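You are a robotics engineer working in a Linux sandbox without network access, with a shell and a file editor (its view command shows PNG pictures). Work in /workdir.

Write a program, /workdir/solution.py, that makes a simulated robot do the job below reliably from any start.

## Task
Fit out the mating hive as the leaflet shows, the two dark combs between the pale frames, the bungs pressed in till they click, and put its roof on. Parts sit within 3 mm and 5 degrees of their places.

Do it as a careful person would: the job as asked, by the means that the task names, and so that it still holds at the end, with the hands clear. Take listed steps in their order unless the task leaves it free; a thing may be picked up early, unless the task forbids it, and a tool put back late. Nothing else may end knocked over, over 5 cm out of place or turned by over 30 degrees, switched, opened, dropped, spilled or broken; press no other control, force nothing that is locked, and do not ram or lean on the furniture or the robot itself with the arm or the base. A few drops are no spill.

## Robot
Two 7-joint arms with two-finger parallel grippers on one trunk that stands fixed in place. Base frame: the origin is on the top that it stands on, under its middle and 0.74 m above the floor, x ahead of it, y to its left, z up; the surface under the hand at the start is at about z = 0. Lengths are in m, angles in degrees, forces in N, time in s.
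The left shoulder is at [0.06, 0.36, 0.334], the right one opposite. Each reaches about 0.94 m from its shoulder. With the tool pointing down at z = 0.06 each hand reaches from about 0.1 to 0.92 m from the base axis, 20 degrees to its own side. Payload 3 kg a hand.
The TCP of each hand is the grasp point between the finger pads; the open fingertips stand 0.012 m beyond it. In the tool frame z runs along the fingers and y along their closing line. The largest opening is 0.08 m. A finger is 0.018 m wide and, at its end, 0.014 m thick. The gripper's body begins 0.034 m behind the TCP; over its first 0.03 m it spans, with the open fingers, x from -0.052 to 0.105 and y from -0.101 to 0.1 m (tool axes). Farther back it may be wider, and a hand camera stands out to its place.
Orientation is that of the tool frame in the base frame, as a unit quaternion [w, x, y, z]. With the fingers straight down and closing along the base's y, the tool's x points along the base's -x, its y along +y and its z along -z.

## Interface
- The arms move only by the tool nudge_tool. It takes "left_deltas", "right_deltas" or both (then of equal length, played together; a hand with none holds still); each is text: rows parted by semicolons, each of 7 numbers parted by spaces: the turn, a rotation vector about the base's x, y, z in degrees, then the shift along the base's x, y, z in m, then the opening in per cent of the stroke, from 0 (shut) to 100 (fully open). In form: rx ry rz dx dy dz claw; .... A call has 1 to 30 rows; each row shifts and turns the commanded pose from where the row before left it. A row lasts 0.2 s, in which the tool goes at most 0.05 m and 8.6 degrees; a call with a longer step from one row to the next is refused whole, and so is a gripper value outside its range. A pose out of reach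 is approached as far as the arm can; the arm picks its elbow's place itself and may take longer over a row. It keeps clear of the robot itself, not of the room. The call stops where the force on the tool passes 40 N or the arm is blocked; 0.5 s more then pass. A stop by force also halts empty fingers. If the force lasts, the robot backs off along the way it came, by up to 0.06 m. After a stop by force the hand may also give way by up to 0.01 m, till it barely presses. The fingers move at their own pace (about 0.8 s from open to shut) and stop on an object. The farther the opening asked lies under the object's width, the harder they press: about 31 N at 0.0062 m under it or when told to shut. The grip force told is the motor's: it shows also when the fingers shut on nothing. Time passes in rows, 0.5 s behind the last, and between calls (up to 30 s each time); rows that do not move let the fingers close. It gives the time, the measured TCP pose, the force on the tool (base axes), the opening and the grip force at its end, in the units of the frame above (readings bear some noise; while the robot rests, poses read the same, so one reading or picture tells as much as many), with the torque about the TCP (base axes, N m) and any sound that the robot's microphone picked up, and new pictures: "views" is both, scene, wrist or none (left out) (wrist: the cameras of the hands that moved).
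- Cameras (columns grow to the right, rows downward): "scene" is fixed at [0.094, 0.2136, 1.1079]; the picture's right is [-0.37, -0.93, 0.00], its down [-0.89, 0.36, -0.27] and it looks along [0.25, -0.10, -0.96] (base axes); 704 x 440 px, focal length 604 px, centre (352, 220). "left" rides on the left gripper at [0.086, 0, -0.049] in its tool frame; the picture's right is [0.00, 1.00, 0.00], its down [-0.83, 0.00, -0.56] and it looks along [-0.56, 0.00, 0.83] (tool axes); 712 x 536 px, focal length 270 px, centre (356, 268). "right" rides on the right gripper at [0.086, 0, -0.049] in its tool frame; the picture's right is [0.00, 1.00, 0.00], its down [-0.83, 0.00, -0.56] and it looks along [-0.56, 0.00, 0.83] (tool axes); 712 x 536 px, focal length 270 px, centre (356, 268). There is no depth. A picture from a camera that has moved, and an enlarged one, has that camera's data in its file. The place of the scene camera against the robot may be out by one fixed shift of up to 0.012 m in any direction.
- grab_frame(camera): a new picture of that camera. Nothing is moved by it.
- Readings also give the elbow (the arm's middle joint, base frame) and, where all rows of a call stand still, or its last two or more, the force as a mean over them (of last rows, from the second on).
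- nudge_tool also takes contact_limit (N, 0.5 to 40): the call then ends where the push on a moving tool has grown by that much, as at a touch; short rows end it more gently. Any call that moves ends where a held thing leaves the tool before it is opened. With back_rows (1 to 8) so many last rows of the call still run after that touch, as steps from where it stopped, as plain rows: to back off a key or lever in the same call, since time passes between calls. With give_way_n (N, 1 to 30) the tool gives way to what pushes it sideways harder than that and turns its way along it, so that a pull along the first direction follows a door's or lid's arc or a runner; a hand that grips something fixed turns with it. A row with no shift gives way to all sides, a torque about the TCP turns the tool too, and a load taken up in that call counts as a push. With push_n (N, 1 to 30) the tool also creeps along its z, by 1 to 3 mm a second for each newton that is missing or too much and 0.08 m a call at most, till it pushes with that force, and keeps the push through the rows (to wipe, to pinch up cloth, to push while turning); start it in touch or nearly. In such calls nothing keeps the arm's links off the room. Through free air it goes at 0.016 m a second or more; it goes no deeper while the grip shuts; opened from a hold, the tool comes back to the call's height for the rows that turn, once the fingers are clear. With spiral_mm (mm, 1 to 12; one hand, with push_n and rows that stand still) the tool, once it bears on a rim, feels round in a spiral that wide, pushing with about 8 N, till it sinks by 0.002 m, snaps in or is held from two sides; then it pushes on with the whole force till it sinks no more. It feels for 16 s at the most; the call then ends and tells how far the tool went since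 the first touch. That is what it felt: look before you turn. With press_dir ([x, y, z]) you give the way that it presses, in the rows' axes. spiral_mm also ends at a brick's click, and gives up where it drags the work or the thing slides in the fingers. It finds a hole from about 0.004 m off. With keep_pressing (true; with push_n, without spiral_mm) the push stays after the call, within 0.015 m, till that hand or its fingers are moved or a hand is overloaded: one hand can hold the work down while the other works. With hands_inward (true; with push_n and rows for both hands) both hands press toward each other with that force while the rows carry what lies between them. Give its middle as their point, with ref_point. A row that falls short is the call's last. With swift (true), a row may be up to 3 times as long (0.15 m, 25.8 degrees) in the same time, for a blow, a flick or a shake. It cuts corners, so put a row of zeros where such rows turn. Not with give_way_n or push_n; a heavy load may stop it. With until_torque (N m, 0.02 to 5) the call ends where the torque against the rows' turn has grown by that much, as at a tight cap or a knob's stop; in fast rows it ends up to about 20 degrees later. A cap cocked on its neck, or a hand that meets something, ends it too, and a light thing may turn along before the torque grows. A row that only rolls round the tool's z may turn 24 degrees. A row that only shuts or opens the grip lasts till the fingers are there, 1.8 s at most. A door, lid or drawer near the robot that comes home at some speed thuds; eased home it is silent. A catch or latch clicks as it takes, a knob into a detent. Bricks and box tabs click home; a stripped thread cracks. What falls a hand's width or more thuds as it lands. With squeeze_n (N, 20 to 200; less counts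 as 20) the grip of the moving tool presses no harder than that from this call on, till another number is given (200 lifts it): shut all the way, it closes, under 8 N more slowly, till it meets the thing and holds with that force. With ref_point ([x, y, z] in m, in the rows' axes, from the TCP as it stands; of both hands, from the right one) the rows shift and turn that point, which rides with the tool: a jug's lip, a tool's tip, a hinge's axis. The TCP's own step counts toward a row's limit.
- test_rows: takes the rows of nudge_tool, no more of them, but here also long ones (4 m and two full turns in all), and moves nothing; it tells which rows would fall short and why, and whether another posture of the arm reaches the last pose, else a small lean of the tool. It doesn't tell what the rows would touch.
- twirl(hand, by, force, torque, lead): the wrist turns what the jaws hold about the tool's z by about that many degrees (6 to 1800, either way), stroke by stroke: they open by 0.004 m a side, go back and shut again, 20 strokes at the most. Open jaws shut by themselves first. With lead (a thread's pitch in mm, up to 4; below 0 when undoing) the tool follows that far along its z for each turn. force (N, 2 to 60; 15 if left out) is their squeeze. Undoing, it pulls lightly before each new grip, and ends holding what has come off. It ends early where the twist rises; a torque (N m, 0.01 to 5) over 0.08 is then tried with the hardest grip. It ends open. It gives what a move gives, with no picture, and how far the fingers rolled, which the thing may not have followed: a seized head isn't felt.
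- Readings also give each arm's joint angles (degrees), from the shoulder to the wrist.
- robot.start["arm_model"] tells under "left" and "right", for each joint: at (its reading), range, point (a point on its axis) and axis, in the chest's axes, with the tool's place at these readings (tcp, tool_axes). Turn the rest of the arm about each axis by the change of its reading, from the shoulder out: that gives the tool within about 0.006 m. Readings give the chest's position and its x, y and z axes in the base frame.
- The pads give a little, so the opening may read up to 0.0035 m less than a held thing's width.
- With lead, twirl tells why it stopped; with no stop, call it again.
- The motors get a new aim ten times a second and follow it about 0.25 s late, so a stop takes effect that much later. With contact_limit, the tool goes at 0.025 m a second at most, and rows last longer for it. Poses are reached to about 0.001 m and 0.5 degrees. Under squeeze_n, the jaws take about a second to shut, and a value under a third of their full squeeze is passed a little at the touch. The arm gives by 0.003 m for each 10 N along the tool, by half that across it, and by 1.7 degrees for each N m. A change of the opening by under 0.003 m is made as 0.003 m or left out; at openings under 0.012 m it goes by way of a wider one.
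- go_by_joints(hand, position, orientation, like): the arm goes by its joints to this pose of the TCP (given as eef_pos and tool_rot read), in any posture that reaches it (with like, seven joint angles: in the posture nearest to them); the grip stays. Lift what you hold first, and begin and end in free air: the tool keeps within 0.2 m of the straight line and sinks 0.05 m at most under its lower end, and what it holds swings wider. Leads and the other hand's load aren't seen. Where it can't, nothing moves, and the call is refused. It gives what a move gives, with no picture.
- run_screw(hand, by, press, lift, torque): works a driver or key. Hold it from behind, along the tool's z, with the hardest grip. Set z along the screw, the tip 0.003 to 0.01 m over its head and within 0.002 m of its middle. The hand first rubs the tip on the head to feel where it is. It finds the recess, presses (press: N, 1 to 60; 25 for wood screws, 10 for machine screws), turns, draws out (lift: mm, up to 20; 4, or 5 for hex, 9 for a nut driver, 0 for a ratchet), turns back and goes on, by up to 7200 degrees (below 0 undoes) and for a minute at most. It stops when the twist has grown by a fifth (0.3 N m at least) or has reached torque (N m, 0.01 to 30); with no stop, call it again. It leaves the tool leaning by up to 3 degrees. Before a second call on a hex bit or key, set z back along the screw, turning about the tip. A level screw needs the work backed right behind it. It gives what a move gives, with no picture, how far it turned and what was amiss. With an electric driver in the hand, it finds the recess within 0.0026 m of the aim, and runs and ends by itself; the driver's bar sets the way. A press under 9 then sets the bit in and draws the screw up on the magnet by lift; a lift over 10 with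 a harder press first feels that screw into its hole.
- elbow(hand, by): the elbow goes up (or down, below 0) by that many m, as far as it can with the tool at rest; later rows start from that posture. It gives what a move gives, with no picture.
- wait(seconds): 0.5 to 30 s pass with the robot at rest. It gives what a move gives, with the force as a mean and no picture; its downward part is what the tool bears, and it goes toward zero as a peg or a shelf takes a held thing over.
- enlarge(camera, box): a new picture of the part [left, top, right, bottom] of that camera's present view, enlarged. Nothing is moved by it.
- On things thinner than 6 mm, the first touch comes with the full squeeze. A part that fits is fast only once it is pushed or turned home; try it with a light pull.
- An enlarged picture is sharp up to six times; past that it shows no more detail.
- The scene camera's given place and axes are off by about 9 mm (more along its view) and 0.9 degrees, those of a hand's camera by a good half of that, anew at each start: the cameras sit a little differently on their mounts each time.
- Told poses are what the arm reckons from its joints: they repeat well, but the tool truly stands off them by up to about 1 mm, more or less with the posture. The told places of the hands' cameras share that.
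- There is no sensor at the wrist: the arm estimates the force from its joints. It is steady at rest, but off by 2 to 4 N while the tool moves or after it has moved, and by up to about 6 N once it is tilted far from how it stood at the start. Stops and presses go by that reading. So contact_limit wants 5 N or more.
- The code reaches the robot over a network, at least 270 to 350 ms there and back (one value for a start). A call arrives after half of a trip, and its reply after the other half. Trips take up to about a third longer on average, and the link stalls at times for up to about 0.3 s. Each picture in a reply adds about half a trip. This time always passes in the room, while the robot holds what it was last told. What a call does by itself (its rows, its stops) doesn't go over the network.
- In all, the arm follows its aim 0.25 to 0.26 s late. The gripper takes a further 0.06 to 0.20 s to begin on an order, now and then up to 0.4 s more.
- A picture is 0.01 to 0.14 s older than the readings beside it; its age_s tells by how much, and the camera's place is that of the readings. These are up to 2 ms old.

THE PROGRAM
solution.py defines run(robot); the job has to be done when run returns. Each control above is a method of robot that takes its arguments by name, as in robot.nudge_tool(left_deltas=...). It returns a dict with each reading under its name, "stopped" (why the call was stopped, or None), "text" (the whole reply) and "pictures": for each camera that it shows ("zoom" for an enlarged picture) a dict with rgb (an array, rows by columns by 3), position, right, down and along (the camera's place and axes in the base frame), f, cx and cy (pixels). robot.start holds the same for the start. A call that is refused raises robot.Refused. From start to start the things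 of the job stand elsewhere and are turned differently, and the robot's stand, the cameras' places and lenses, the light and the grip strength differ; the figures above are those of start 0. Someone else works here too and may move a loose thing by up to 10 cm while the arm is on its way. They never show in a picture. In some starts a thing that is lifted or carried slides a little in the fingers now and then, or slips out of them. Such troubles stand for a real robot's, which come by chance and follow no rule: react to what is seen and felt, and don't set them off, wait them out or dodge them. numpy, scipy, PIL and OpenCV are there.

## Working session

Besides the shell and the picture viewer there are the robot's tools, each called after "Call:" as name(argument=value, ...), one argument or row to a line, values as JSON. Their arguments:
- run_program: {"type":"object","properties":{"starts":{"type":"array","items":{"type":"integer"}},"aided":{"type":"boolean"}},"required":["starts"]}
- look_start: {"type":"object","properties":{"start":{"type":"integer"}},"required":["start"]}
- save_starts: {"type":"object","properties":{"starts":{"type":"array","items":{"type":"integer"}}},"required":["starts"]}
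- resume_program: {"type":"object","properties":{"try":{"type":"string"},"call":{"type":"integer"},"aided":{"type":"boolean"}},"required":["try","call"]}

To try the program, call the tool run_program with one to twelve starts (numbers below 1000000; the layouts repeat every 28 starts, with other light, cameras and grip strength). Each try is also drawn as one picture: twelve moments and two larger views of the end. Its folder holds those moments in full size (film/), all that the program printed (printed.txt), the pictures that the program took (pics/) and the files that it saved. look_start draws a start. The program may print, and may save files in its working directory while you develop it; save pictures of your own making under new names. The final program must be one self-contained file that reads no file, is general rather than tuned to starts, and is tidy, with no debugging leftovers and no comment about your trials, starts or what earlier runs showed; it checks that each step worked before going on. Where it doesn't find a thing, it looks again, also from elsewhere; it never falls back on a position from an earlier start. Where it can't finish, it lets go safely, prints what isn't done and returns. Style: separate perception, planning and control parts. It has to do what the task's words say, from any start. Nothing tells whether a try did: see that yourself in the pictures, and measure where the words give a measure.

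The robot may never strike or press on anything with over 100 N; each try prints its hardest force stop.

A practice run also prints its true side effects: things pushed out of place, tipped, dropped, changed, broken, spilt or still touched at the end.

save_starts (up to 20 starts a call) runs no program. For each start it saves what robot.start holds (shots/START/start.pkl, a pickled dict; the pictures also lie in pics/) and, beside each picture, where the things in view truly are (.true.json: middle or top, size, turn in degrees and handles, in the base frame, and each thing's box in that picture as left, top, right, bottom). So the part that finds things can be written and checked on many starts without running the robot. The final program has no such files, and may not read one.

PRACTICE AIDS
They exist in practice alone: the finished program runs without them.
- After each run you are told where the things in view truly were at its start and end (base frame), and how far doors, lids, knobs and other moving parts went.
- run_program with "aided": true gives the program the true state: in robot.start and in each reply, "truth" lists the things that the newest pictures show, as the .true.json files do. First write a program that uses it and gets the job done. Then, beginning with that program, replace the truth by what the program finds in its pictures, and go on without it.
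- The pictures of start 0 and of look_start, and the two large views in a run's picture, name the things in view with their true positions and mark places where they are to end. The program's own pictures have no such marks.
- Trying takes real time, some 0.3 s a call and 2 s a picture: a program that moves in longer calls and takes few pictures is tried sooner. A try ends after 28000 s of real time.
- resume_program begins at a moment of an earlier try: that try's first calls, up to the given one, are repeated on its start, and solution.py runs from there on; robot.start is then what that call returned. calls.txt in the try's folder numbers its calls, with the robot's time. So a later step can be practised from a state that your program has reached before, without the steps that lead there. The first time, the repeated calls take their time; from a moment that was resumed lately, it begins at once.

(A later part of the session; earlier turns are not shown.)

View /workdir/dev/m0.jpg

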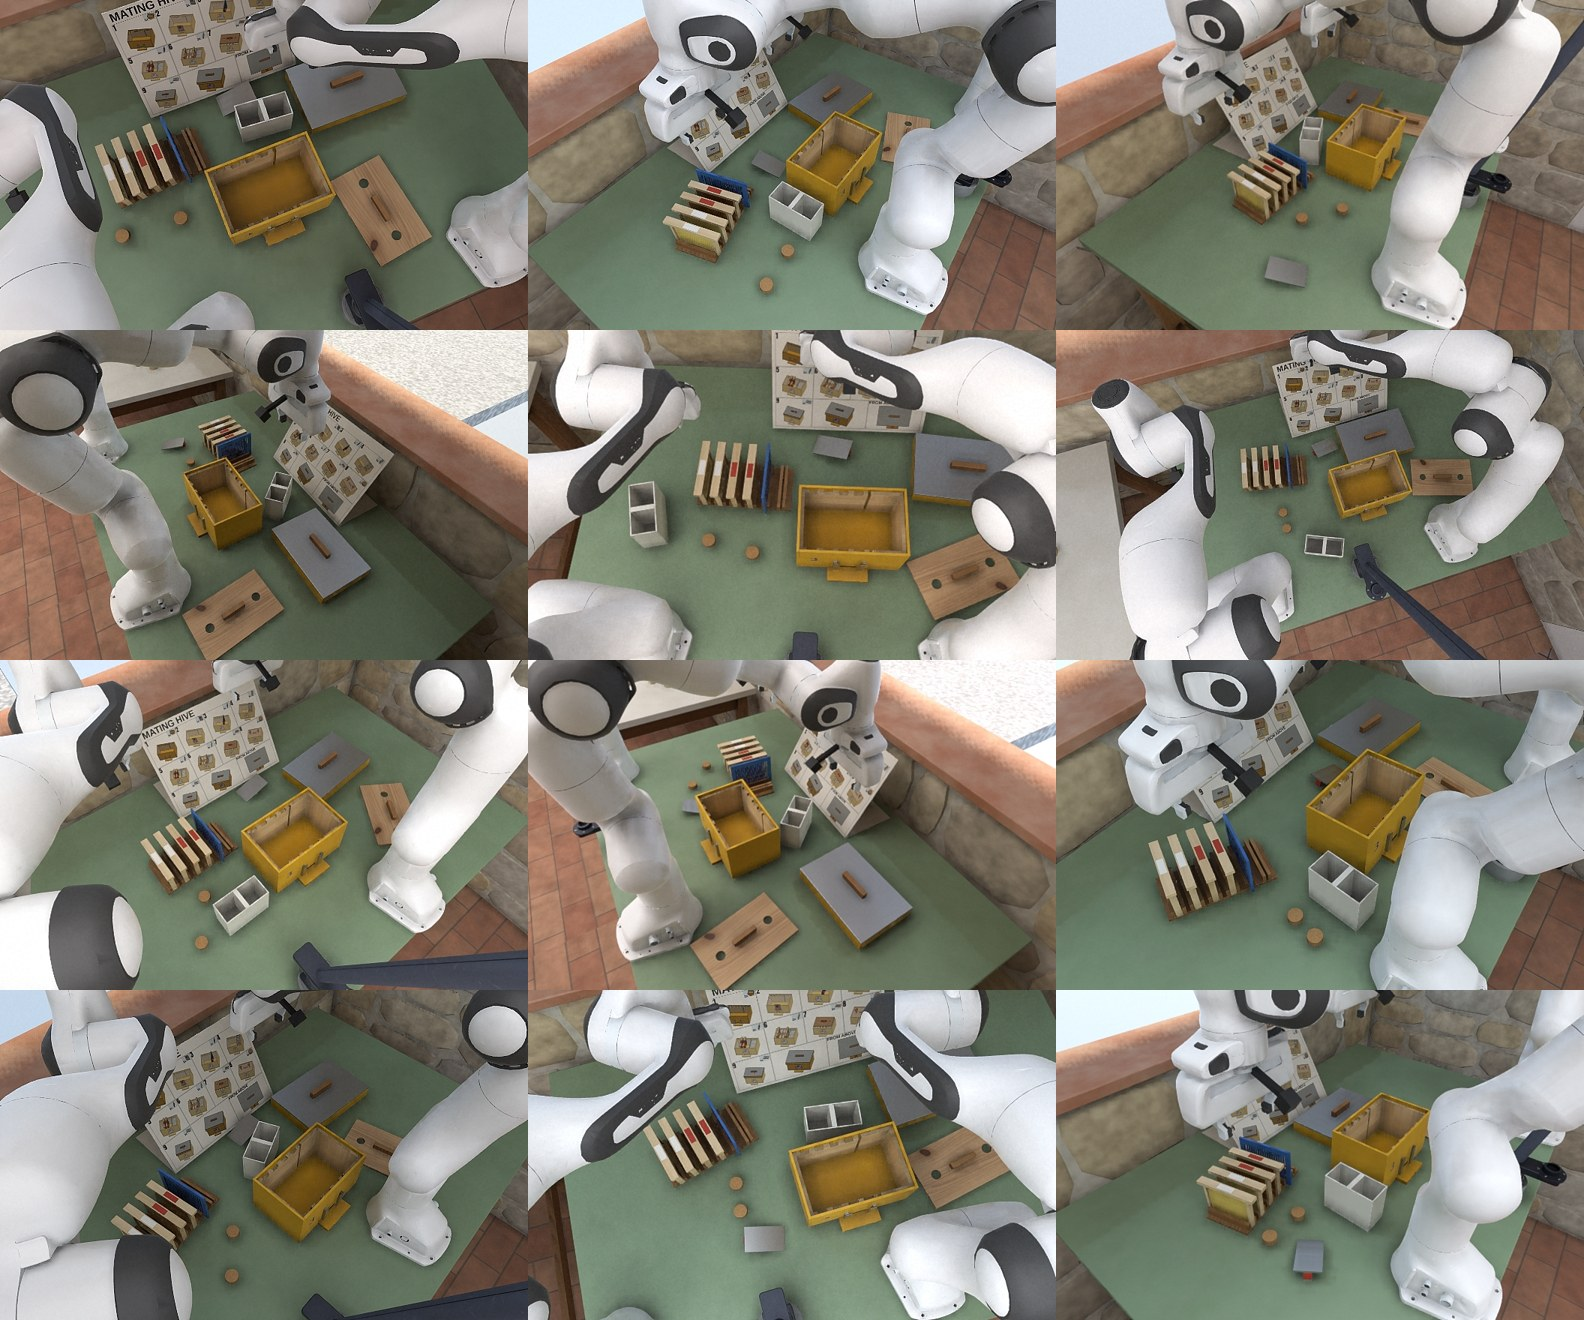

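View /workdir/dev/m1.jpg

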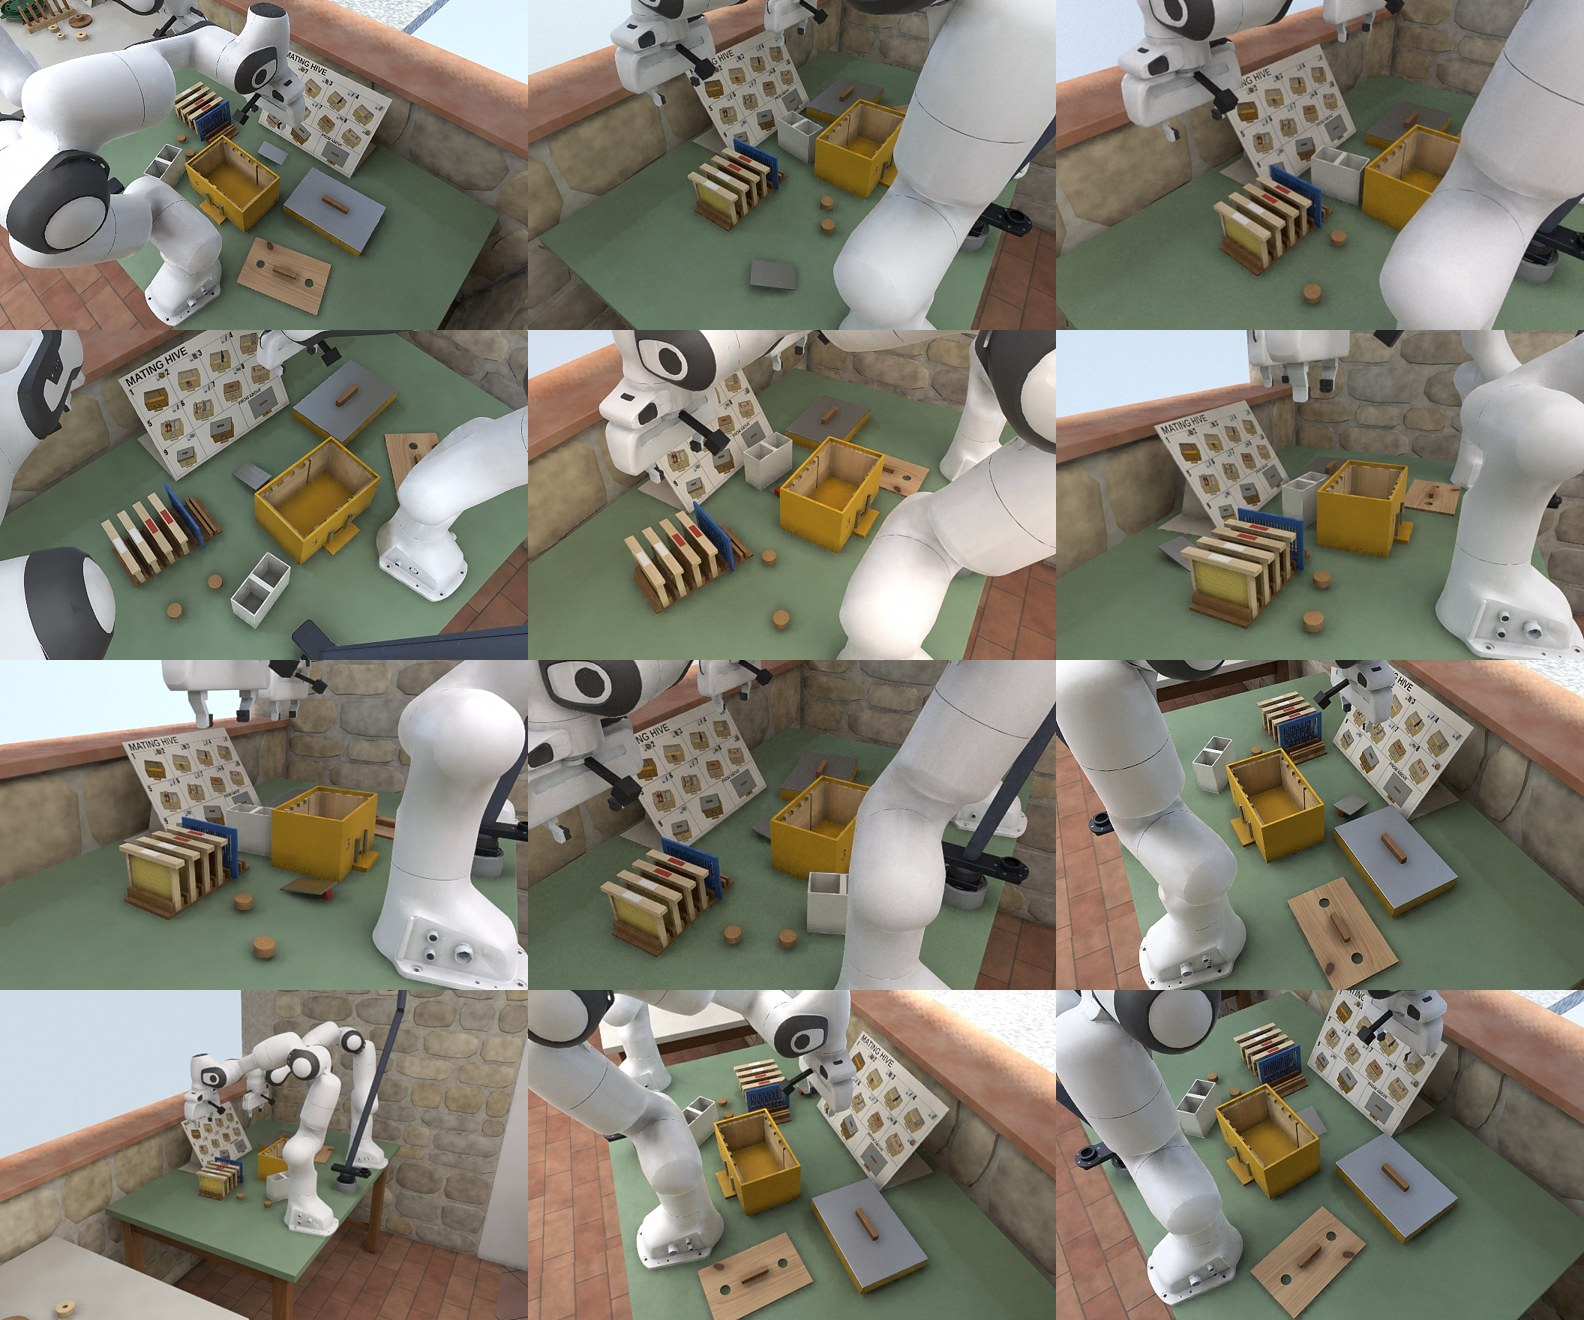

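```bash
cd /workdir; cat > dev/lib0.py <<'E'
import numpy as np, pickle, time
from scipy.spatial.transform import Rotation as Rot
from PIL import Image
DOWN=np.diag([-1.,1,-1])
def Rz(d): return Rot.from_euler('z',d,degrees=True).as_matrix()
def Ry(d): return Rot.from_euler('y',d,degrees=True).as_matrix()
def Rx(d): return Rot.from_euler('x',d,degrees=True).as_matrix()
def q2R(q): return Rot.from_quat([q[1],q[2],q[3],q[0]]).as_matrix()
def R2q(R):
    q=Rot.from_matrix(R).as_quat(); return [float(q[3]),float(q[0]),float(q[1]),float(q[2])]
class Bot:
    def __init__(s,robot):
        s.r=robot; s.last=robot.start; s.claw={'left':100,'right':100}; s.n=0
    def pose(s,h): return np.array(s.last[h+'_eef_pos']),q2R(s.last[h+'_tool_rot'])
    def rows(s,h,p,R,claw=None,step=0.045,turn=8.0):
        p0,R0=s.pose(h)
        if R is None: R=R0
        if claw is not None: s.claw[h]=claw
        d=np.array(p)-p0; w=Rot.from_matrix(R@R0.T).as_rotvec(degrees=True)
        n=max(1,int(np.ceil(max(np.linalg.norm(d)/step,np.linalg.norm(w)/turn))))
        return [np.r_[w/n,d/n,s.claw[h]] for _ in range(n)]
    def send(s,h,rows,**k):
        k.setdefault('views','none')
        for i in range(0,len(rows),30):
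            t='; '.join(' '.join(f'{v:.5f}' for v in r) for r in rows[i:i+30])
            s.last=s.r.nudge_tool(**{h+'_deltas':t},**k)
            if s.last['stopped']: print('STOP',s.last['stopped']); break
        return s.last
    def go(s,h,p,R=None,claw=None,step=0.045,turn=8.0,**k):
        return s.send(h,s.rows(h,p,R,claw,step,turn),**k)
    def snap(s,c,name=None):
        r=s.r.grab_frame(camera=c); P=r['pictures'][c]
        if name: s.save(P,name,r)
        return P
    def zoom(s,c,box,name=None):
        r=s.r.enlarge(camera=c,box=[int(b) for b in box]); P=r['pictures']['zoom']
        if name: s.save(P,name,r)
        return P
    def save(s,P,name,r=None):
        Image.fromarray(P['rgb']).save(name+'.png'); pickle.dump(dict(P=P,last={k:v for k,v in s.last.items() if k!='pictures'},truth=r.get('truth')),open(name+'.pkl','wb'))
def proj(P,X):
    d=np.asarray(X,float)-P['position']; z=d@P['along']
    return np.stack([P['cx']+P['f']*(d@P['right'])/z,P['cy']+P['f']*(d@P['down'])/z],-1)
E
cat dev/lib0.py > solution.py; cat >> solution.py <<'E'
def run(robot):
    b=Bot(robot)
    print(robot.start.keys())
    b.go('right',[0.50,0.1,0.33],Ry(-15)@DOWN)
    print(b.last['text'])
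    P=b.snap('right','leaf')
    c=proj(P,[0.734,0.1,0.133]); print(c)
    for i,(dx,dy) in enumerate([(-1,-1),(1,-1),(-1,1),(1,1)]):
        t=time.time()
        Z=b.zoom('right',[c[0]+dx*105-120,c[1]+dy*55-90,c[0]+dx*105+120,c[1]+dy*55+90],f'leafz{i}')
        print({k:(v if k!='rgb' else v.shape) for k,v in Z.items()},time.time()-t)
    b.go('right',[0.33,0.1,0.30],Ry(30)@DOWN)
    P=b.snap('right','hive_top')
    c=proj(P,[0.308,0.1,0.1]); b.zoom('right',[c[0]-200,c[1]-150,c[0]+200,c[1]+150],'hive_topz')
    b.go('right',[0.20,0.1,0.25],DOWN)
    P=b.snap('right','hive_front')
    c=proj(P,[0.23,0.1,0.07]); b.zoom('right',[c[0]-100,c[1]-75,c[0]+100,c[1]+75],'hive_frontz')
    print(b.last['text'])
    b.go('right',[0.30,0.1,0.33],DOWN)
    b.go('right',[0.6,0.08,0.33],Ry(30)@DOWN)
    P=b.snap('right','gate_top')
    c=proj(P,[0.6,0.08,0.01]); b.zoom('right',[c[0]-60,c[1]-45,c[0]+60,c[1]+45],'gate_topz')
    c=proj(P,[0.507,0.04,0.08]); b.zoom('right',[c[0]-100,c[1]-75,c[0]+100,c[1]+75],'feeder_topz')
    b.snap('scene','scene')
E
```

```text
(no output)
```

Call:
run_program(
  starts=[0],
  aided=true,
)

```text
start 0: the program ran to its end; ended at 18 s after 18 calls; force stops 0; side effects: none; picture: runs/004_start0/film.png
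truly, at the start (base frame, m): foundation frame middle [0.495, 0.434, 0.058], turned -87.0 degrees; comb frame middle [0.5, 0.354, 0.058], turned -87.0 degrees; comb frame middle [0.502, 0.314, 0.058], turned -87.0 degrees; foundation frame middle [0.497, 0.394, 0.058], turned -87.0 degrees; queen excluder middle [0.504, 0.274, 0.064], turned -87.0 degrees; entrance gate middle [0.601, 0.079, 0.004], turned 1.0 degrees; syrup feeder middle [0.507, 0.04, 0.053], turned 175.0 degrees; crown board middle [0.188, -0.143, 0.013], turned 7.0 degrees; hive roof middle [0.524, -0.201, 0.032], turned -91.0 degrees; cork bung middle [0.352, 0.324, 0.012], turned 99.0 degrees; cork bung middle [0.364, 0.47, 0.012], turned -153.0 degrees; leaflet middle [0.734, 0.1, 0.133], turned -90.0 degrees; mating hive middle [0.308, 0.1, 0.069], turned -90.0 degrees; frame rack middle [0.501, 0.334, 0.014], turned -87.0 degrees
truly, at the end (base frame, m): foundation frame middle [0.495, 0.434, 0.058], turned -87.0 degrees; comb frame middle [0.5, 0.354, 0.058], turned -87.0 degrees; comb frame middle [0.502, 0.314, 0.058], turned -87.0 degrees; foundation frame middle [0.497, 0.394, 0.058], turned -87.0 degrees; queen excluder middle [0.504, 0.274, 0.064], turned -87.0 degrees; entrance gate middle [0.601, 0.079, 0.004], turned 1.0 degrees; syrup feeder middle [0.507, 0.04, 0.053], turned 175.0 degrees; crown board middle [0.188, -0.143, 0.013], turned 7.0 degrees; hive roof middle [0.524, -0.201, 0.032], turned -91.0 degrees; cork bung middle [0.352, 0.324, 0.012], turned 99.0 degrees; cork bung middle [0.364, 0.47, 0.012], turned -153.0 degrees; leaflet middle [0.734, 0.1, 0.133], turned -90.0 degrees; mating hive middle [0.308, 0.1, 0.069], turned -90.0 degrees; frame rack middle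 [0.501, 0.334, 0.014], turned -87.0 degrees
h: 0.0799
left_grasp_force: 0.0
left_joint angles: [-18.4, -20.2, -1.2, 135.9, -0.5, 64.3, -19.3]
left_elbow: [0.0289, 0.3522, 0.659]
right_eef_pos: [0.5004, 0.1004, 0.3295]
right_tool_rot: [0.129, 0.001, 0.992, -0.002]
right_force: [-0.8, -1.0, 0.9]
right_torque: [0.1, 0.0, 0.17]
right_grip_width: 0.0799
right_grasp_force: 0.0
right_joint angles: [39.4, 10.9, 9.9, 107.8, -16.5, 53.0, 58.1]
right_elbow: [0.1591, -0.2609, 0.6291]
right joints allow a turn about the tool's z of: [60.0, -270.0]
chest position: [-0.0, -0.0001, 0.3341]
chest axes: [[1.0, 0.0, 0.0], [0.0, 1.0, 0.0], [0.0, 0.0, 1.0]]
[356.38512227 301.33649265]
{'position': array([0.4047, 0.1001, 0.3556]), 'right': array([ 0.0012,  1.    , -0.0013]), 'down': array([6.571e-01, 2.000e-04, 7.538e-01]), 'along': array([ 0.7538, -0.0017, -0.6571]), 'f': 802.4, 'cx': 667.5, 'cy': 333.3, 'age_s': 0.045, 'rgb': (536, 712, 3)} 2.4063286781311035
{'position': array([0.4047, 0.1001, 0.3556]), 'right': array([ 0.0012,  1.    , -0.0013]), 'down': array([6.571e-01, 2.000e-04, 7.537e-01]), 'along': array([ 0.7537, -0.0018, -0.6571]), 'f': 802.4, 'cx': 44.5, 'cy': 333.3, 'age_s': 0.022, 'rgb': (536, 712, 3)} 2.35915207862854
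{'position': array([0.4047, 0.1001, 0.3556]), 'right': array([ 0.0012,  1.    , -0.0013]), 'down': array([6.572e-01, 2.000e-04, 7.537e-01]), 'along': array([ 0.7537, -0.0018, -0.6572]), 'f': 802.4, 'cx': 667.5, 'cy': 6.9, 'age_s': 0.035, 'rgb': (536, 712, 3)} 2.302032947540283
{'position': array([0.4047, 0.1001, 0.3556]), 'right': array([ 0.0012,  1.    , -0.0014]), 'down': array([6.572e-01, 2.000e-04, 7.537e-01]), 'along': array([ 0.7537, -0.0018, -0.6572]), 'f': 802.4, 'cx': 44.5, 'cy': 6.9, 'age_s': 0.049, 'rgb': (536, 712, 3)} 2.350426435470581
t: 10.2
left_eef_pos: [0.4724, 0.508, 0.3602]
left_tool_rot: [0.0, 0.0, 1.0, 0.0]
left_force: [-0.2, 0.0, -0.3]
left_torque: [-0.01, -0.03, -0.01]
left_grip_width: 0.0799
left_grasp_force: 0.1
left_joint angles: [-18.4, -20.2, -1.2, 135.8, -0.5, 64.4, -19.3]
left_elbow: [0.0289, 0.3522, 0.659]
right_eef_pos: [0.199, 0.0993, 0.2493]
right_tool_rot: [-0.001, 0.002, 1.0, 0.001]
right_force: [0.7, -1.0, 0.7]
right_torque: [0.14, 0.08, 0.06]
right_grip_width: 0.0799
right_grasp_force: 0.0
right_joint angles: [45.9, -5.8, 27.1, 137.9, 3.8, 47.3, 70.5]
right_elbow: [0.062, -0.3038, 0.656]
right joints allow a turn about the tool's z of: [50.0, -280.0]
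chest position: [-0.0, -0.0001, 0.3341]
chest axes: [[1.0, 0.0, 0.0], [0.0, 1.0, 0.0], [0.0, 0.0, 1.0]]
```

```bash
cd /workdir; ls runs/004_start0 runs/004_start0/pics; head -30 runs/004_start0/printed.txt; cat runs/004_start0/calls.txt | cut -c1-200; cd runs/004_start0; python3 -c "
from PIL import Image
M=Image.new('RGB',(712+623,536+326))
for i in range(4):
    M.paste(Image.open(f'leafz{i}.png'),(623*(i%2),326*(i//2)))
M.rotate(180).save('/workdir/dev/a.png')
"
```

```text
runs/004_start0:
calls.txt
feeder_topz.pkl
feeder_topz.png
film
film.png
gate_top.pkl
gate_top.png
gate_topz.pkl
gate_topz.png
hive_front.pkl
hive_front.png
hive_frontz.pkl
hive_frontz.png
hive_top.pkl
hive_top.png
hive_topz.pkl
hive_topz.png
leaf.pkl
leaf.png
leafz0.pkl
leafz0.png
leafz1.pkl
leafz1.png
leafz2.pkl
leafz2.png
leafz3.pkl
leafz3.png
pics
printed.txt
scene.pkl
scene.png
solution.py

runs/004_start0/pics:
000_left.json
000_left.png
000_right.json
000_right.png
000_scene.json
000_scene.png
002_right.json
002_right.png
003_zoom.json
003_zoom.png
004_zoom.json
004_zoom.png
005_zoom.json
005_zoom.png
006_zoom.json
006_zoom.png
009_right.json
009_right.png
010_zoom.json
010_zoom.png
012_right.json
012_right.png
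013_zoom.json
013_zoom.png
017_right.json
017_right.png
018_zoom.json
018_zoom.png
019_zoom.json
019_zoom.png
020_scene.json
020_scene.png
dict_keys(['stopped', 'text', 't', 'left_eef_pos', 'left_tool_rot', 'left_force', 'left_torque', 'left_grip_width', 'left_grasp_force', 'left_joint angles', 'left_elbow', 'right_eef_pos', 'right_tool_rot', 'right_force', 'right_torque', 'right_grip_width', 'right_grasp_force', 'right_joint angles', 'right_elbow', 'chest position', 'chest axes', 'truth', 'pictures', 'arm_model'])
t: 1.5
left_eef_pos: [0.4724, 0.508, 0.3603]
left_tool_rot: [0.0, 0.0, 1.0, 0.0]
left_force: [-0.2, 0.0, -0.2]
left_torque: [-0.02, -0.01, -0.01]
left_grip_width: 0.0799
left_grasp_force: 0.0
left_joint angles: [-18.4, -20.2, -1.2, 135.9, -0.5, 64.3, -19.3]
left_elbow: [0.0289, 0.3522, 0.659]
right_eef_pos: [0.5004, 0.1004, 0.3295]
right_tool_rot: [0.129, 0.001, 0.992, -0.002]
right_force: [-0.8, -1.0, 0.9]
right_torque: [0.1, 0.0, 0.17]
right_grip_width: 0.0799
right_grasp_force: 0.0
right_joint angles: [39.4, 10.9, 9.9, 107.8, -16.5, 53.0, 58.1]
right_elbow: [0.1591, -0.2609, 0.6291]
right joints allow a turn about the tool's z of: [60.0, -270.0]
chest position: [-0.0, -0.0001, 0.3341]
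chest axes: [[1.0, 0.0, 0.0], [0.0, 1.0, 0.0], [0.0, 0.0, 1.0]]
[356.38512227 301.33649265]
{'position': array([0.4047, 0.1001, 0.3556]), 'right': array([ 0.0012,  1.    , -0.0013]), 'down': array([6.571e-01, 2.000e-04, 7.538e-01]), 'along': array([ 0.7538, -0.0017, -0.6571]), 'f': 802.4, 'cx': 667.5, 'cy': 333.3, 'age_s': 0.045, 'rgb': (536, 712, 3)} 2.4063286781311035
{'position': array([0.4047, 0.1001, 0.3556]), 'right': array([ 0.0012,  1.    , -0.0013]), 'down': array([6.571e-01, 2.000e-04, 7.537e-01]), 'along': array([ 0.7537, -0.0018, -0.6571]), 'f': 802.4, 'cx': 44.5, 'cy': 333.3, 'age_s': 0.022, 'rgb': (536, 712, 3)} 2.35915207862854
{'position': array([0.4047, 0.1001, 0.3556]), 'right': array([ 0.0012,  1.    , -0.0013]), 'down': array([6.572e-01, 2.000e-04, 7.537e-01]), 'along': array([ 0.7537, -0.0018, -0.6572]), 'f': 802.4, 'cx': 667.5, 'cy': 6.9, 'age_s': 0.035, 'rgb': (536, 712, 3)} 2.302032947540283
{'position': array([0.4047, 0.1001, 0.3556]), 'right': array([ 0.0012,  1.    , -0.0014]), 'down': array([6.572e-01, 2.000e-04, 7.537e-01]), 'along': array([ 0.7537, -0.0018, -0.6572]), 'f': 802.4, 'cx': 44.5, 'cy': 6.9, 'age_s': 0.049, 'rgb': (536, 712, 3)} 2.350426435470581
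t: 10.2
left_eef_pos: [0.4724, 0.508, 0.3602]
left_tool_rot: [0.0, 0.0, 1.0, 0.0]
left_force: [-0.2, 0.0, -0.3]
1 1.5 s nudge_tool
2 1.9 s grab_frame
3 2.6 s enlarge
4 3.3 s enlarge
5 4.0 s enlarge
6 4.6 s enlarge
7 7.2 s nudge_tool
8 7.5 s grab_frame
9 8.2 s enlarge
10 10.2 s nudge_tool
11 10.5 s grab_frame
12 11.2 s enlarge
13 13.0 s nudge_tool
14 15.8 s nudge_tool
15 16.1 s grab_frame
16 16.8 s enlarge
17 17.5 s enlarge
18 18.1 s grab_frame
```

View /workdir/dev/a.png

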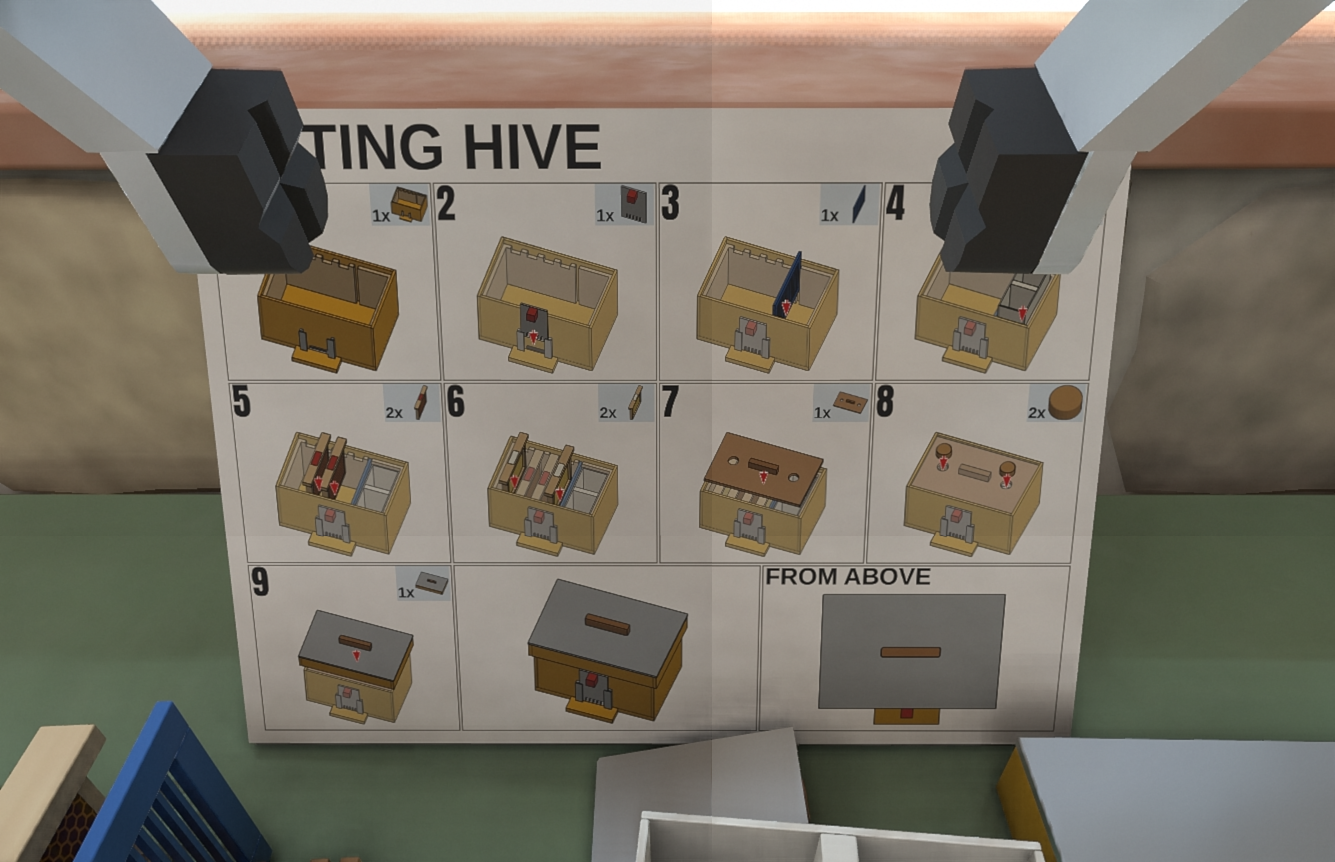

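View /workdir/runs/004_start0/film.png

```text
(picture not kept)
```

```bash
cd /workdir; cat > dev/mont.py <<'E'
import sys
from PIL import Image, ImageDraw
import os
out=sys.argv[1]; cols=int(sys.argv[2]); sc=float(sys.argv[3]); fs=sys.argv[4:]
ims=[Image.open(f).convert('RGB') for f in fs]
w=int(712*sc); h=int(536*sc)
M=Image.new('RGB',(w*cols,h*((len(ims)+cols-1)//cols)))
for i,im in enumerate(ims):
    k=min(w/im.width,h/im.height)
    im=im.resize((int(im.width*k),int(im.height*k)),Image.LANCZOS)
    ImageDraw.Draw(im).text((3,3),'/'.join(fs[i].split('/')[-2:]),fill=(255,255,0))
    M.paste(im,(w*(i%cols),h*(i//cols)))
M.save(out,quality=90)
E
cd runs/004_start0; python3 ../../dev/mont.py ../../dev/a.jpg 2 1 hive_topz.png hive_front.png hive_frontz.png gate_topz.png feeder_topz.png gate_top.png
```

```text
(no output)
```

View /workdir/dev/a.jpg

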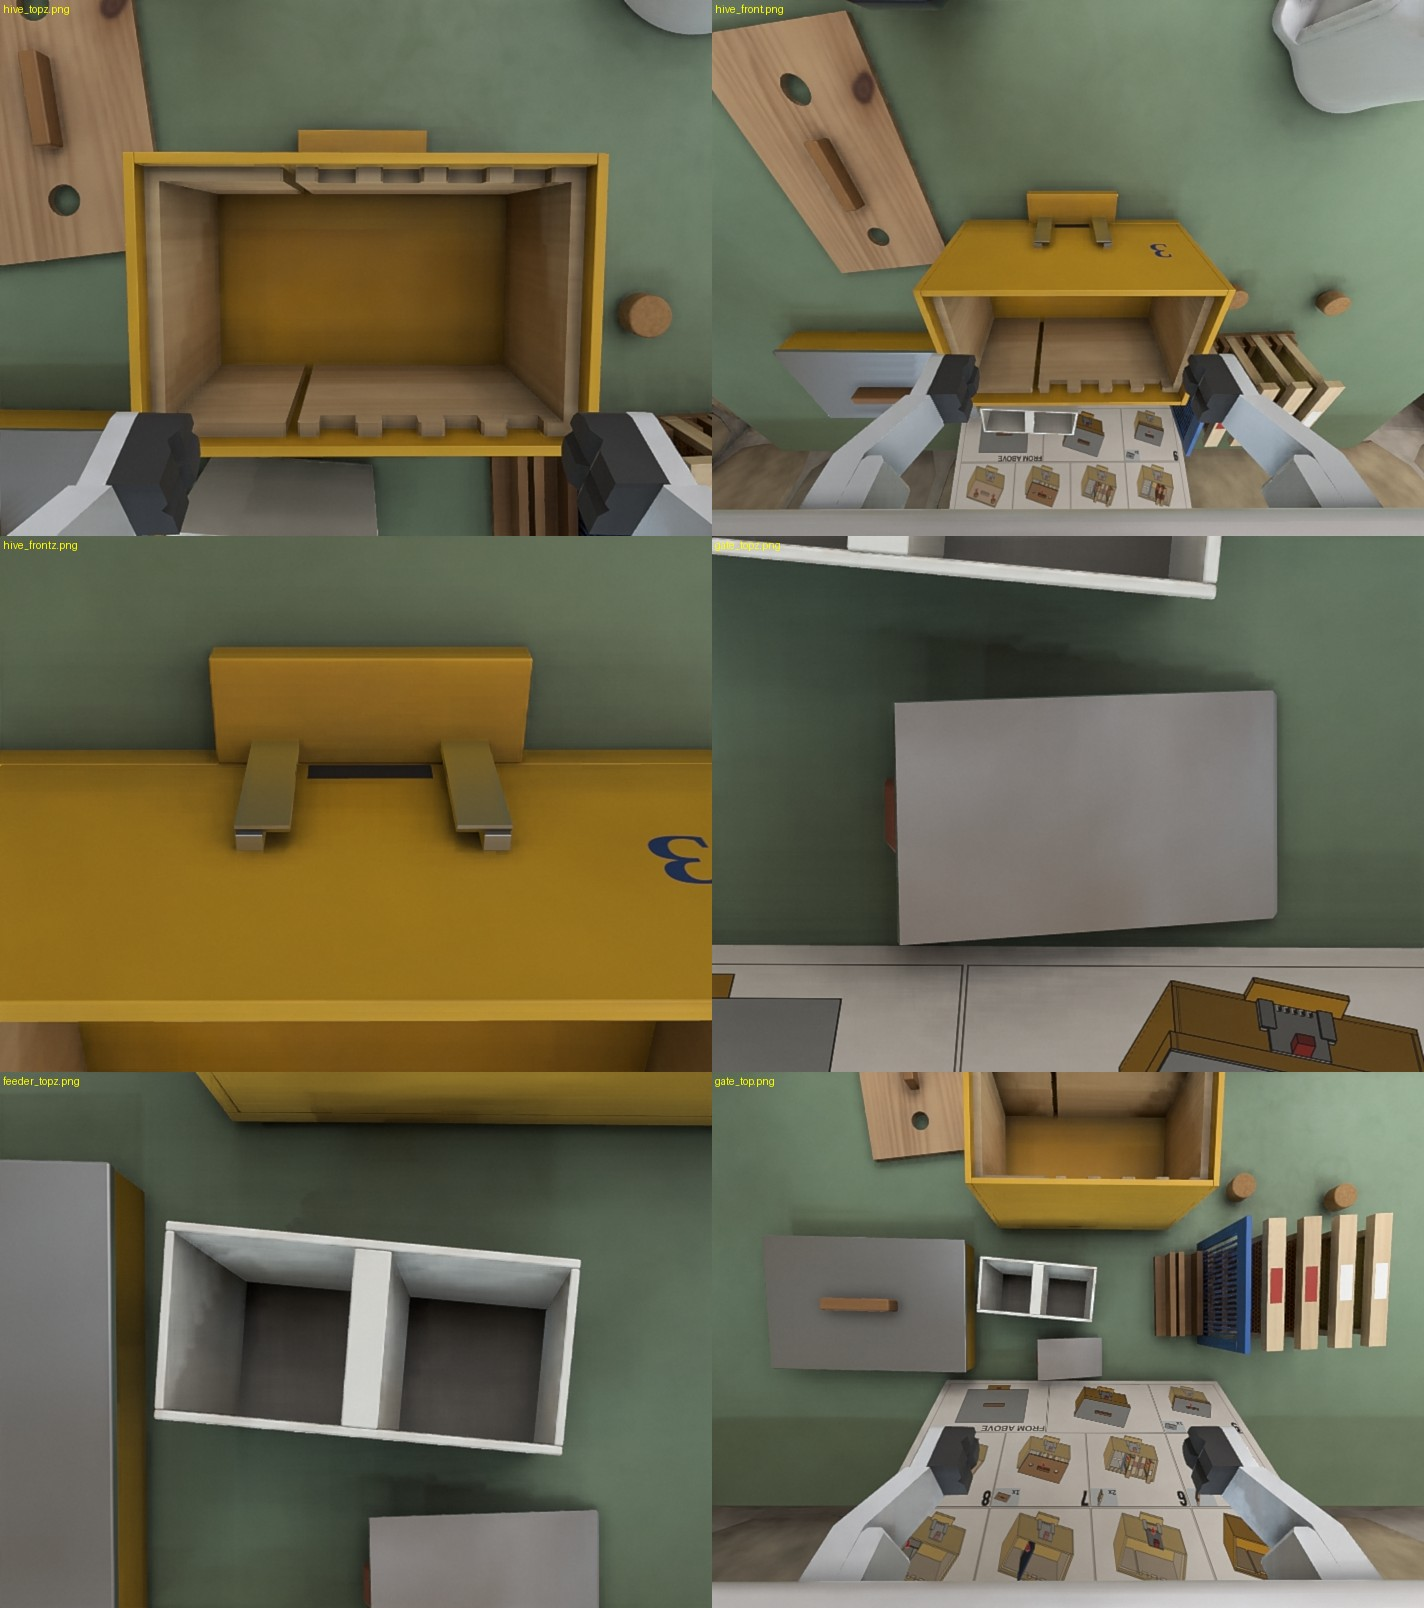

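```bash
cd /workdir; cat >> dev/lib0.py <<'E'
CAM=np.array([0.0861,0,-0.0493])
def view_pose(target,yaw,pitch,dist):
    """camera axis through target; pitch = angle of the view axis from straight down"""
    R=Rz(yaw)@Ry(34.2-pitch)@DOWN
    al=R@np.array([-0.5623,0,0.8269])
    c=np.array(target)-al*dist
    return c-R@CAM,R
def hop(b,h,p,R,zs=0.32):
    p0,R0=b.pose(h)
    if p0[2]<zs-0.01: b.go(h,[p0[0],p0[1],zs])
    rows=b.rows(h,[p[0],p[1],max(zs,p[2])],R)
    b.send(h,rows)
    b.go(h,p,R)
    b.go(h,p,R)
    p1,R1=b.pose(h)
    print(h,np.round(p,3),'err',np.round(p1-p,4),np.round(Rot.from_matrix(R1@R.T).as_rotvec(degrees=True),1),b.last[h+'_joint angles'])
def zoom_at(b,h,X,w,name,P=None):
    p,R=b.pose(h)
    P=dict(position=p+R@CAM,right=R[:,1],down=R@np.array([-0.8269,0,-0.5623]),along=R@np.array([-0.5623,0,0.8269]),f=270.5,cx=356,cy=268)
    c=proj(P,X); hh=w*536/712
    l=np.clip(c[0]-w/2,0,712-w); t=np.clip(c[1]-hh/2,0,536-hh)
    return b.zoom(h,[l,t,l+w,t+hh],name)
E
cat dev/lib0.py > solution.py; cat >> solution.py <<'E'
def run(robot):
    b=Bot(robot)
    H=np.array([0.3255,0.0,0.12])
    b.go('right',[0.45,-0.45,0.38],DOWN)
    i=0
    for yaw,pitch,d in [(0,0,0.25),(-90,10,0.25),(-170,20,0.25),(-60,35,0.27),(0,35,0.25),(40,20,0.25)]:
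        p,R=view_pose(H,yaw,pitch,d); hop(b,'left',p,R)
        b.snap('left',f'hive{i}'); zoom_at(b,'left',H,400,f'hive{i}z'); i+=1
    X=[0.235,0,0.06]
    p,R=view_pose(X,0,10,0.22); hop(b,'left',p,R); zoom_at(b,'left',X,130,'rail0'); b.snap('left','rail0f')
    p,R=view_pose(X,-70,45,0.22); hop(b,'left',p,R); zoom_at(b,'left',X,150,'rail1')
    p,R=view_pose(X,-20,40,0.2); hop(b,'left',p,R); zoom_at(b,'left',X,170,'rail2')
    G=np.array([0.307,0.498,0.012])
    for j,(yaw,pitch,d) in enumerate([(0,0,0.2),(24,65,0.2),(-66,65,0.2),(-156,65,0.2),(114,65,0.2)]):
        p,R=view_pose(G,yaw,pitch,d)
        if j==1: continue
        hop(b,'left',p,R,0.25); zoom_at(b,'left',G,180,f'gate{j}')
    C=np.array([0.363,0.339,0.012])
    p,R=view_pose(C,-100,65,0.2); hop(b,'left',p,R,0.25); zoom_at(b,'left',C,120,'cork')
    F=np.array([0.51,0.376,0.06])
    p,R=view_pose(F,-96,60,0.25); hop(b,'left',p,R,0.25); zoom_at(b,'left',F,260,'frame0')
    F=np.array([0.5,0.29,0.08])
    p,R=view_pose(F,-6,55,0.25); hop(b,'left',p,R,0.25); zoom_at(b,'left',F,360,'frame1')
    p,R=view_pose(F,-6,0,0.25); hop(b,'left',p,R,0.25); zoom_at(b,'left',F,360,'frame2')
    # hand seen by the other
    hop(b,'left',np.array([0.40,0.2,0.4]),Rz(-90)@Ry(-45)@DOWN)
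    for j,yaw in enumerate([0,90]):
        hop(b,'right',np.array([0.40,-0.12,0.36]),Rz(yaw)@DOWN)
        b.snap('left',f'hand{j}'); zoom_at(b,'left',[0.4,-0.12,0.40],300,f'hand{j}z')
    b.snap('scene','scene')
E
```

```text
(no output)
```

Call:
run_program(
  starts=[2],
  aided=true,
)

```text
start 2: the program ran to its end; ended at 152 s after 107 calls; force stops 0; side effects: none; picture: runs/005_start2/film.png
truly, at the start (base frame, m): foundation frame middle [0.51, 0.376, 0.058], turned -96.0 degrees; comb frame middle [0.501, 0.297, 0.058], turned -96.0 degrees; comb frame middle [0.497, 0.257, 0.058], turned -96.0 degrees; foundation frame middle [0.506, 0.337, 0.058], turned -96.0 degrees; queen excluder middle [0.492, 0.217, 0.064], turned -96.0 degrees; entrance gate middle [0.307, 0.498, 0.004], turned 114.0 degrees; syrup feeder middle [0.503, 0.057, 0.053], turned 24.0 degrees; crown board middle [0.264, -0.298, 0.013], turned -172.0 degrees; hive roof middle [0.518, -0.289, 0.032], turned -86.0 degrees; cork bung middle [0.282, 0.248, 0.012], turned -65.0 degrees; cork bung middle [0.363, 0.339, 0.012], turned -121.0 degrees; leaflet middle [0.734, 0.0, 0.133], turned -90.0 degrees; frame rack middle [0.499, 0.277, 0.014], turned -96.0 degrees; mating hive middle [0.308, 0.0, 0.069], turned -90.0 degrees
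truly, at the end (base frame, m): foundation frame middle [0.51, 0.376, 0.058], turned -96.0 degrees; comb frame middle [0.501, 0.297, 0.058], turned -96.0 degrees; comb frame middle [0.497, 0.257, 0.058], turned -96.0 degrees; foundation frame middle [0.506, 0.337, 0.058], turned -96.0 degrees; queen excluder middle [0.492, 0.217, 0.064], turned -96.0 degrees; entrance gate middle [0.307, 0.498, 0.004], turned 114.0 degrees; syrup feeder middle [0.503, 0.057, 0.053], turned 24.0 degrees; crown board middle [0.264, -0.298, 0.013], turned -172.0 degrees; hive roof middle [0.518, -0.289, 0.032], turned -86.0 degrees; cork bung middle [0.282, 0.248, 0.012], turned -65.0 degrees; cork bung middle [0.363, 0.339, 0.012], turned -121.0 degrees; mating hive middle [0.308, 0.0, 0.069], turned -90.0 degrees; frame rack middle [0.499, 0.277, 0.014], turned -96.0 degrees; leaflet middle [0.734, 0.0, 0.133], turned -90.0 degrees
left [0.369 0.    0.281] err [-0.0006 -0.0004 -0.0001] [-0.  -0.1  0.4] [17.2, 6.4, 24.1, 118.4, 19.7, 82.7, 35.0]
left [ 0.326 -0.015  0.286] err [ 0.0006 -0.0002  0.0005] [ 0.2 -0.  -0.3] [25.8, 0.3, 33.8, 123.1, -12.6, 78.3, -25.7]
left [0.339 0.002 0.286] err [ 0.0004 -0.0006 -0.0004] [-0.   0.4  0.2] [34.2, -16.3, 21.0, 144.7, -9.7, 45.0, -108.6]
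left [0.291 0.059 0.293] err [0.0008 0.0001 0.0002] [-0.3 -0.1  0.3] [22.0, -31.5, 29.8, 152.2, 18.5, 56.1, -22.0]
left [0.269 0.    0.277] err [-0.0001  0.0006 -0.0008] [-0.2 -0.5 -0. ] [7.9, -30.0, 51.2, 146.9, 27.2, 55.2, 39.1]
left [ 0.315 -0.009  0.286] err [ 0.0007 -0.0001  0.0008] [-0.2 -0.2 -0.1] [-1.2, -21.1, 49.7, 139.9, 35.4, 60.1, 66.6]
left [0.255 0.    0.196] err [-0.0001  0.0001 -0.0004] [-0.2 -0.1 -0.2] [5.8, -5.0, 48.7, 143.0, 27.4, 58.2, 35.4]
left [0.214 0.058 0.183] err [-0.0001 -0.0008 -0.0003] [ 0.2 -0.1  0.1] [32.5, -28.7, 40.9, 170.6, 42.4, 26.9, -35.9]
left [0.199 0.013 0.173] err [-0.      0.0002  0.0002] [ 0.1 -0.3 -0.3] [8.3, -31.7, 70.5, 160.1, 44.5, 36.5, 18.8]
left [0.35  0.498 0.123] err [ 0.0003  0.0003 -0.0001] [-0.4 -0.2 -0. ] [-27.3, 4.0, 7.1, 148.1, -12.9, 61.0, -10.6]
left [0.274 0.573 0.098] err [-0.0002  0.0001 -0.0002] [ 0.1  0.3 -0. ] [5.5, -1.6, -60.4, 161.4, 37.6, 42.8, -153.8]
left [0.382 0.531 0.098] err [-0.0003 -0.0005 -0.0002] [-0.2 -0.5  0.3] [11.6, 15.2, -37.8, 141.0, 9.2, 57.9, -190.6]
left [0.34  0.423 0.098] err [-0.0004 -0.      0.0004] [0.1 0.1 0.1] [59.2, -7.7, -63.4, 164.5, -53.9, 46.2, -201.6]
left [0.377 0.42  0.098] err [ 0.      0.0004 -0.0008] [ 0.1 -0.1  0.3] [57.3, 9.4, -75.5, 156.5, 49.2, 50.2, -161.0]
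left [0.522 0.493 0.178] err [ 0.0007 -0.0004  0.0004] [0.2 0.1 0.2] [34.8, 17.4, -59.0, 129.5, 41.6, 63.7, -147.1]
left [0.394 0.301 0.208] err [ 0.0002 -0.0004  0.0003] [ 0.2  0.  -0. ] [-20.2, -38.3, 47.7, 173.8, 59.1, 23.9, -33.6]
left [0.543 0.285 0.241] err [0.0002 0.0001 0.0005] [-0.1  0.1  0.3] [-44.2, 29.7, 59.6, 107.3, -17.4, 92.4, 18.7]
left [0.4 0.2 0.4] err [0.     0.0007 0.0008] [-0.1  0.1  0.1] [-26.3, -42.4, 24.8, 149.0, 61.0, 85.9, -112.1]
right [ 0.4  -0.12  0.36] err [-0.0003 -0.0002  0.0001] [ 0.   0.  -0.5] [26.4, -24.5, 8.0, 139.4, 3.7, 64.9, 32.6]
right [ 0.4  -0.12  0.36] err [-0.0001  0.      0.0002] [ 0.2 -0.3  0.2] [42.2, -24.6, -6.3, 139.7, -2.9, 64.4, -52.5]
```

```bash
cd /workdir/runs/005_start2; python3 ../../dev/mont.py ../../dev/a.jpg 2 1 rail0.png rail1.png rail2.png gate2.png gate3.png gate4.png; python3 ../../dev/mont.py ../../dev/b.jpg 2 1 cork.png frame0.png frame1.png frame2.png hand0z.png hand1z.png
```

```text
(no output)
```

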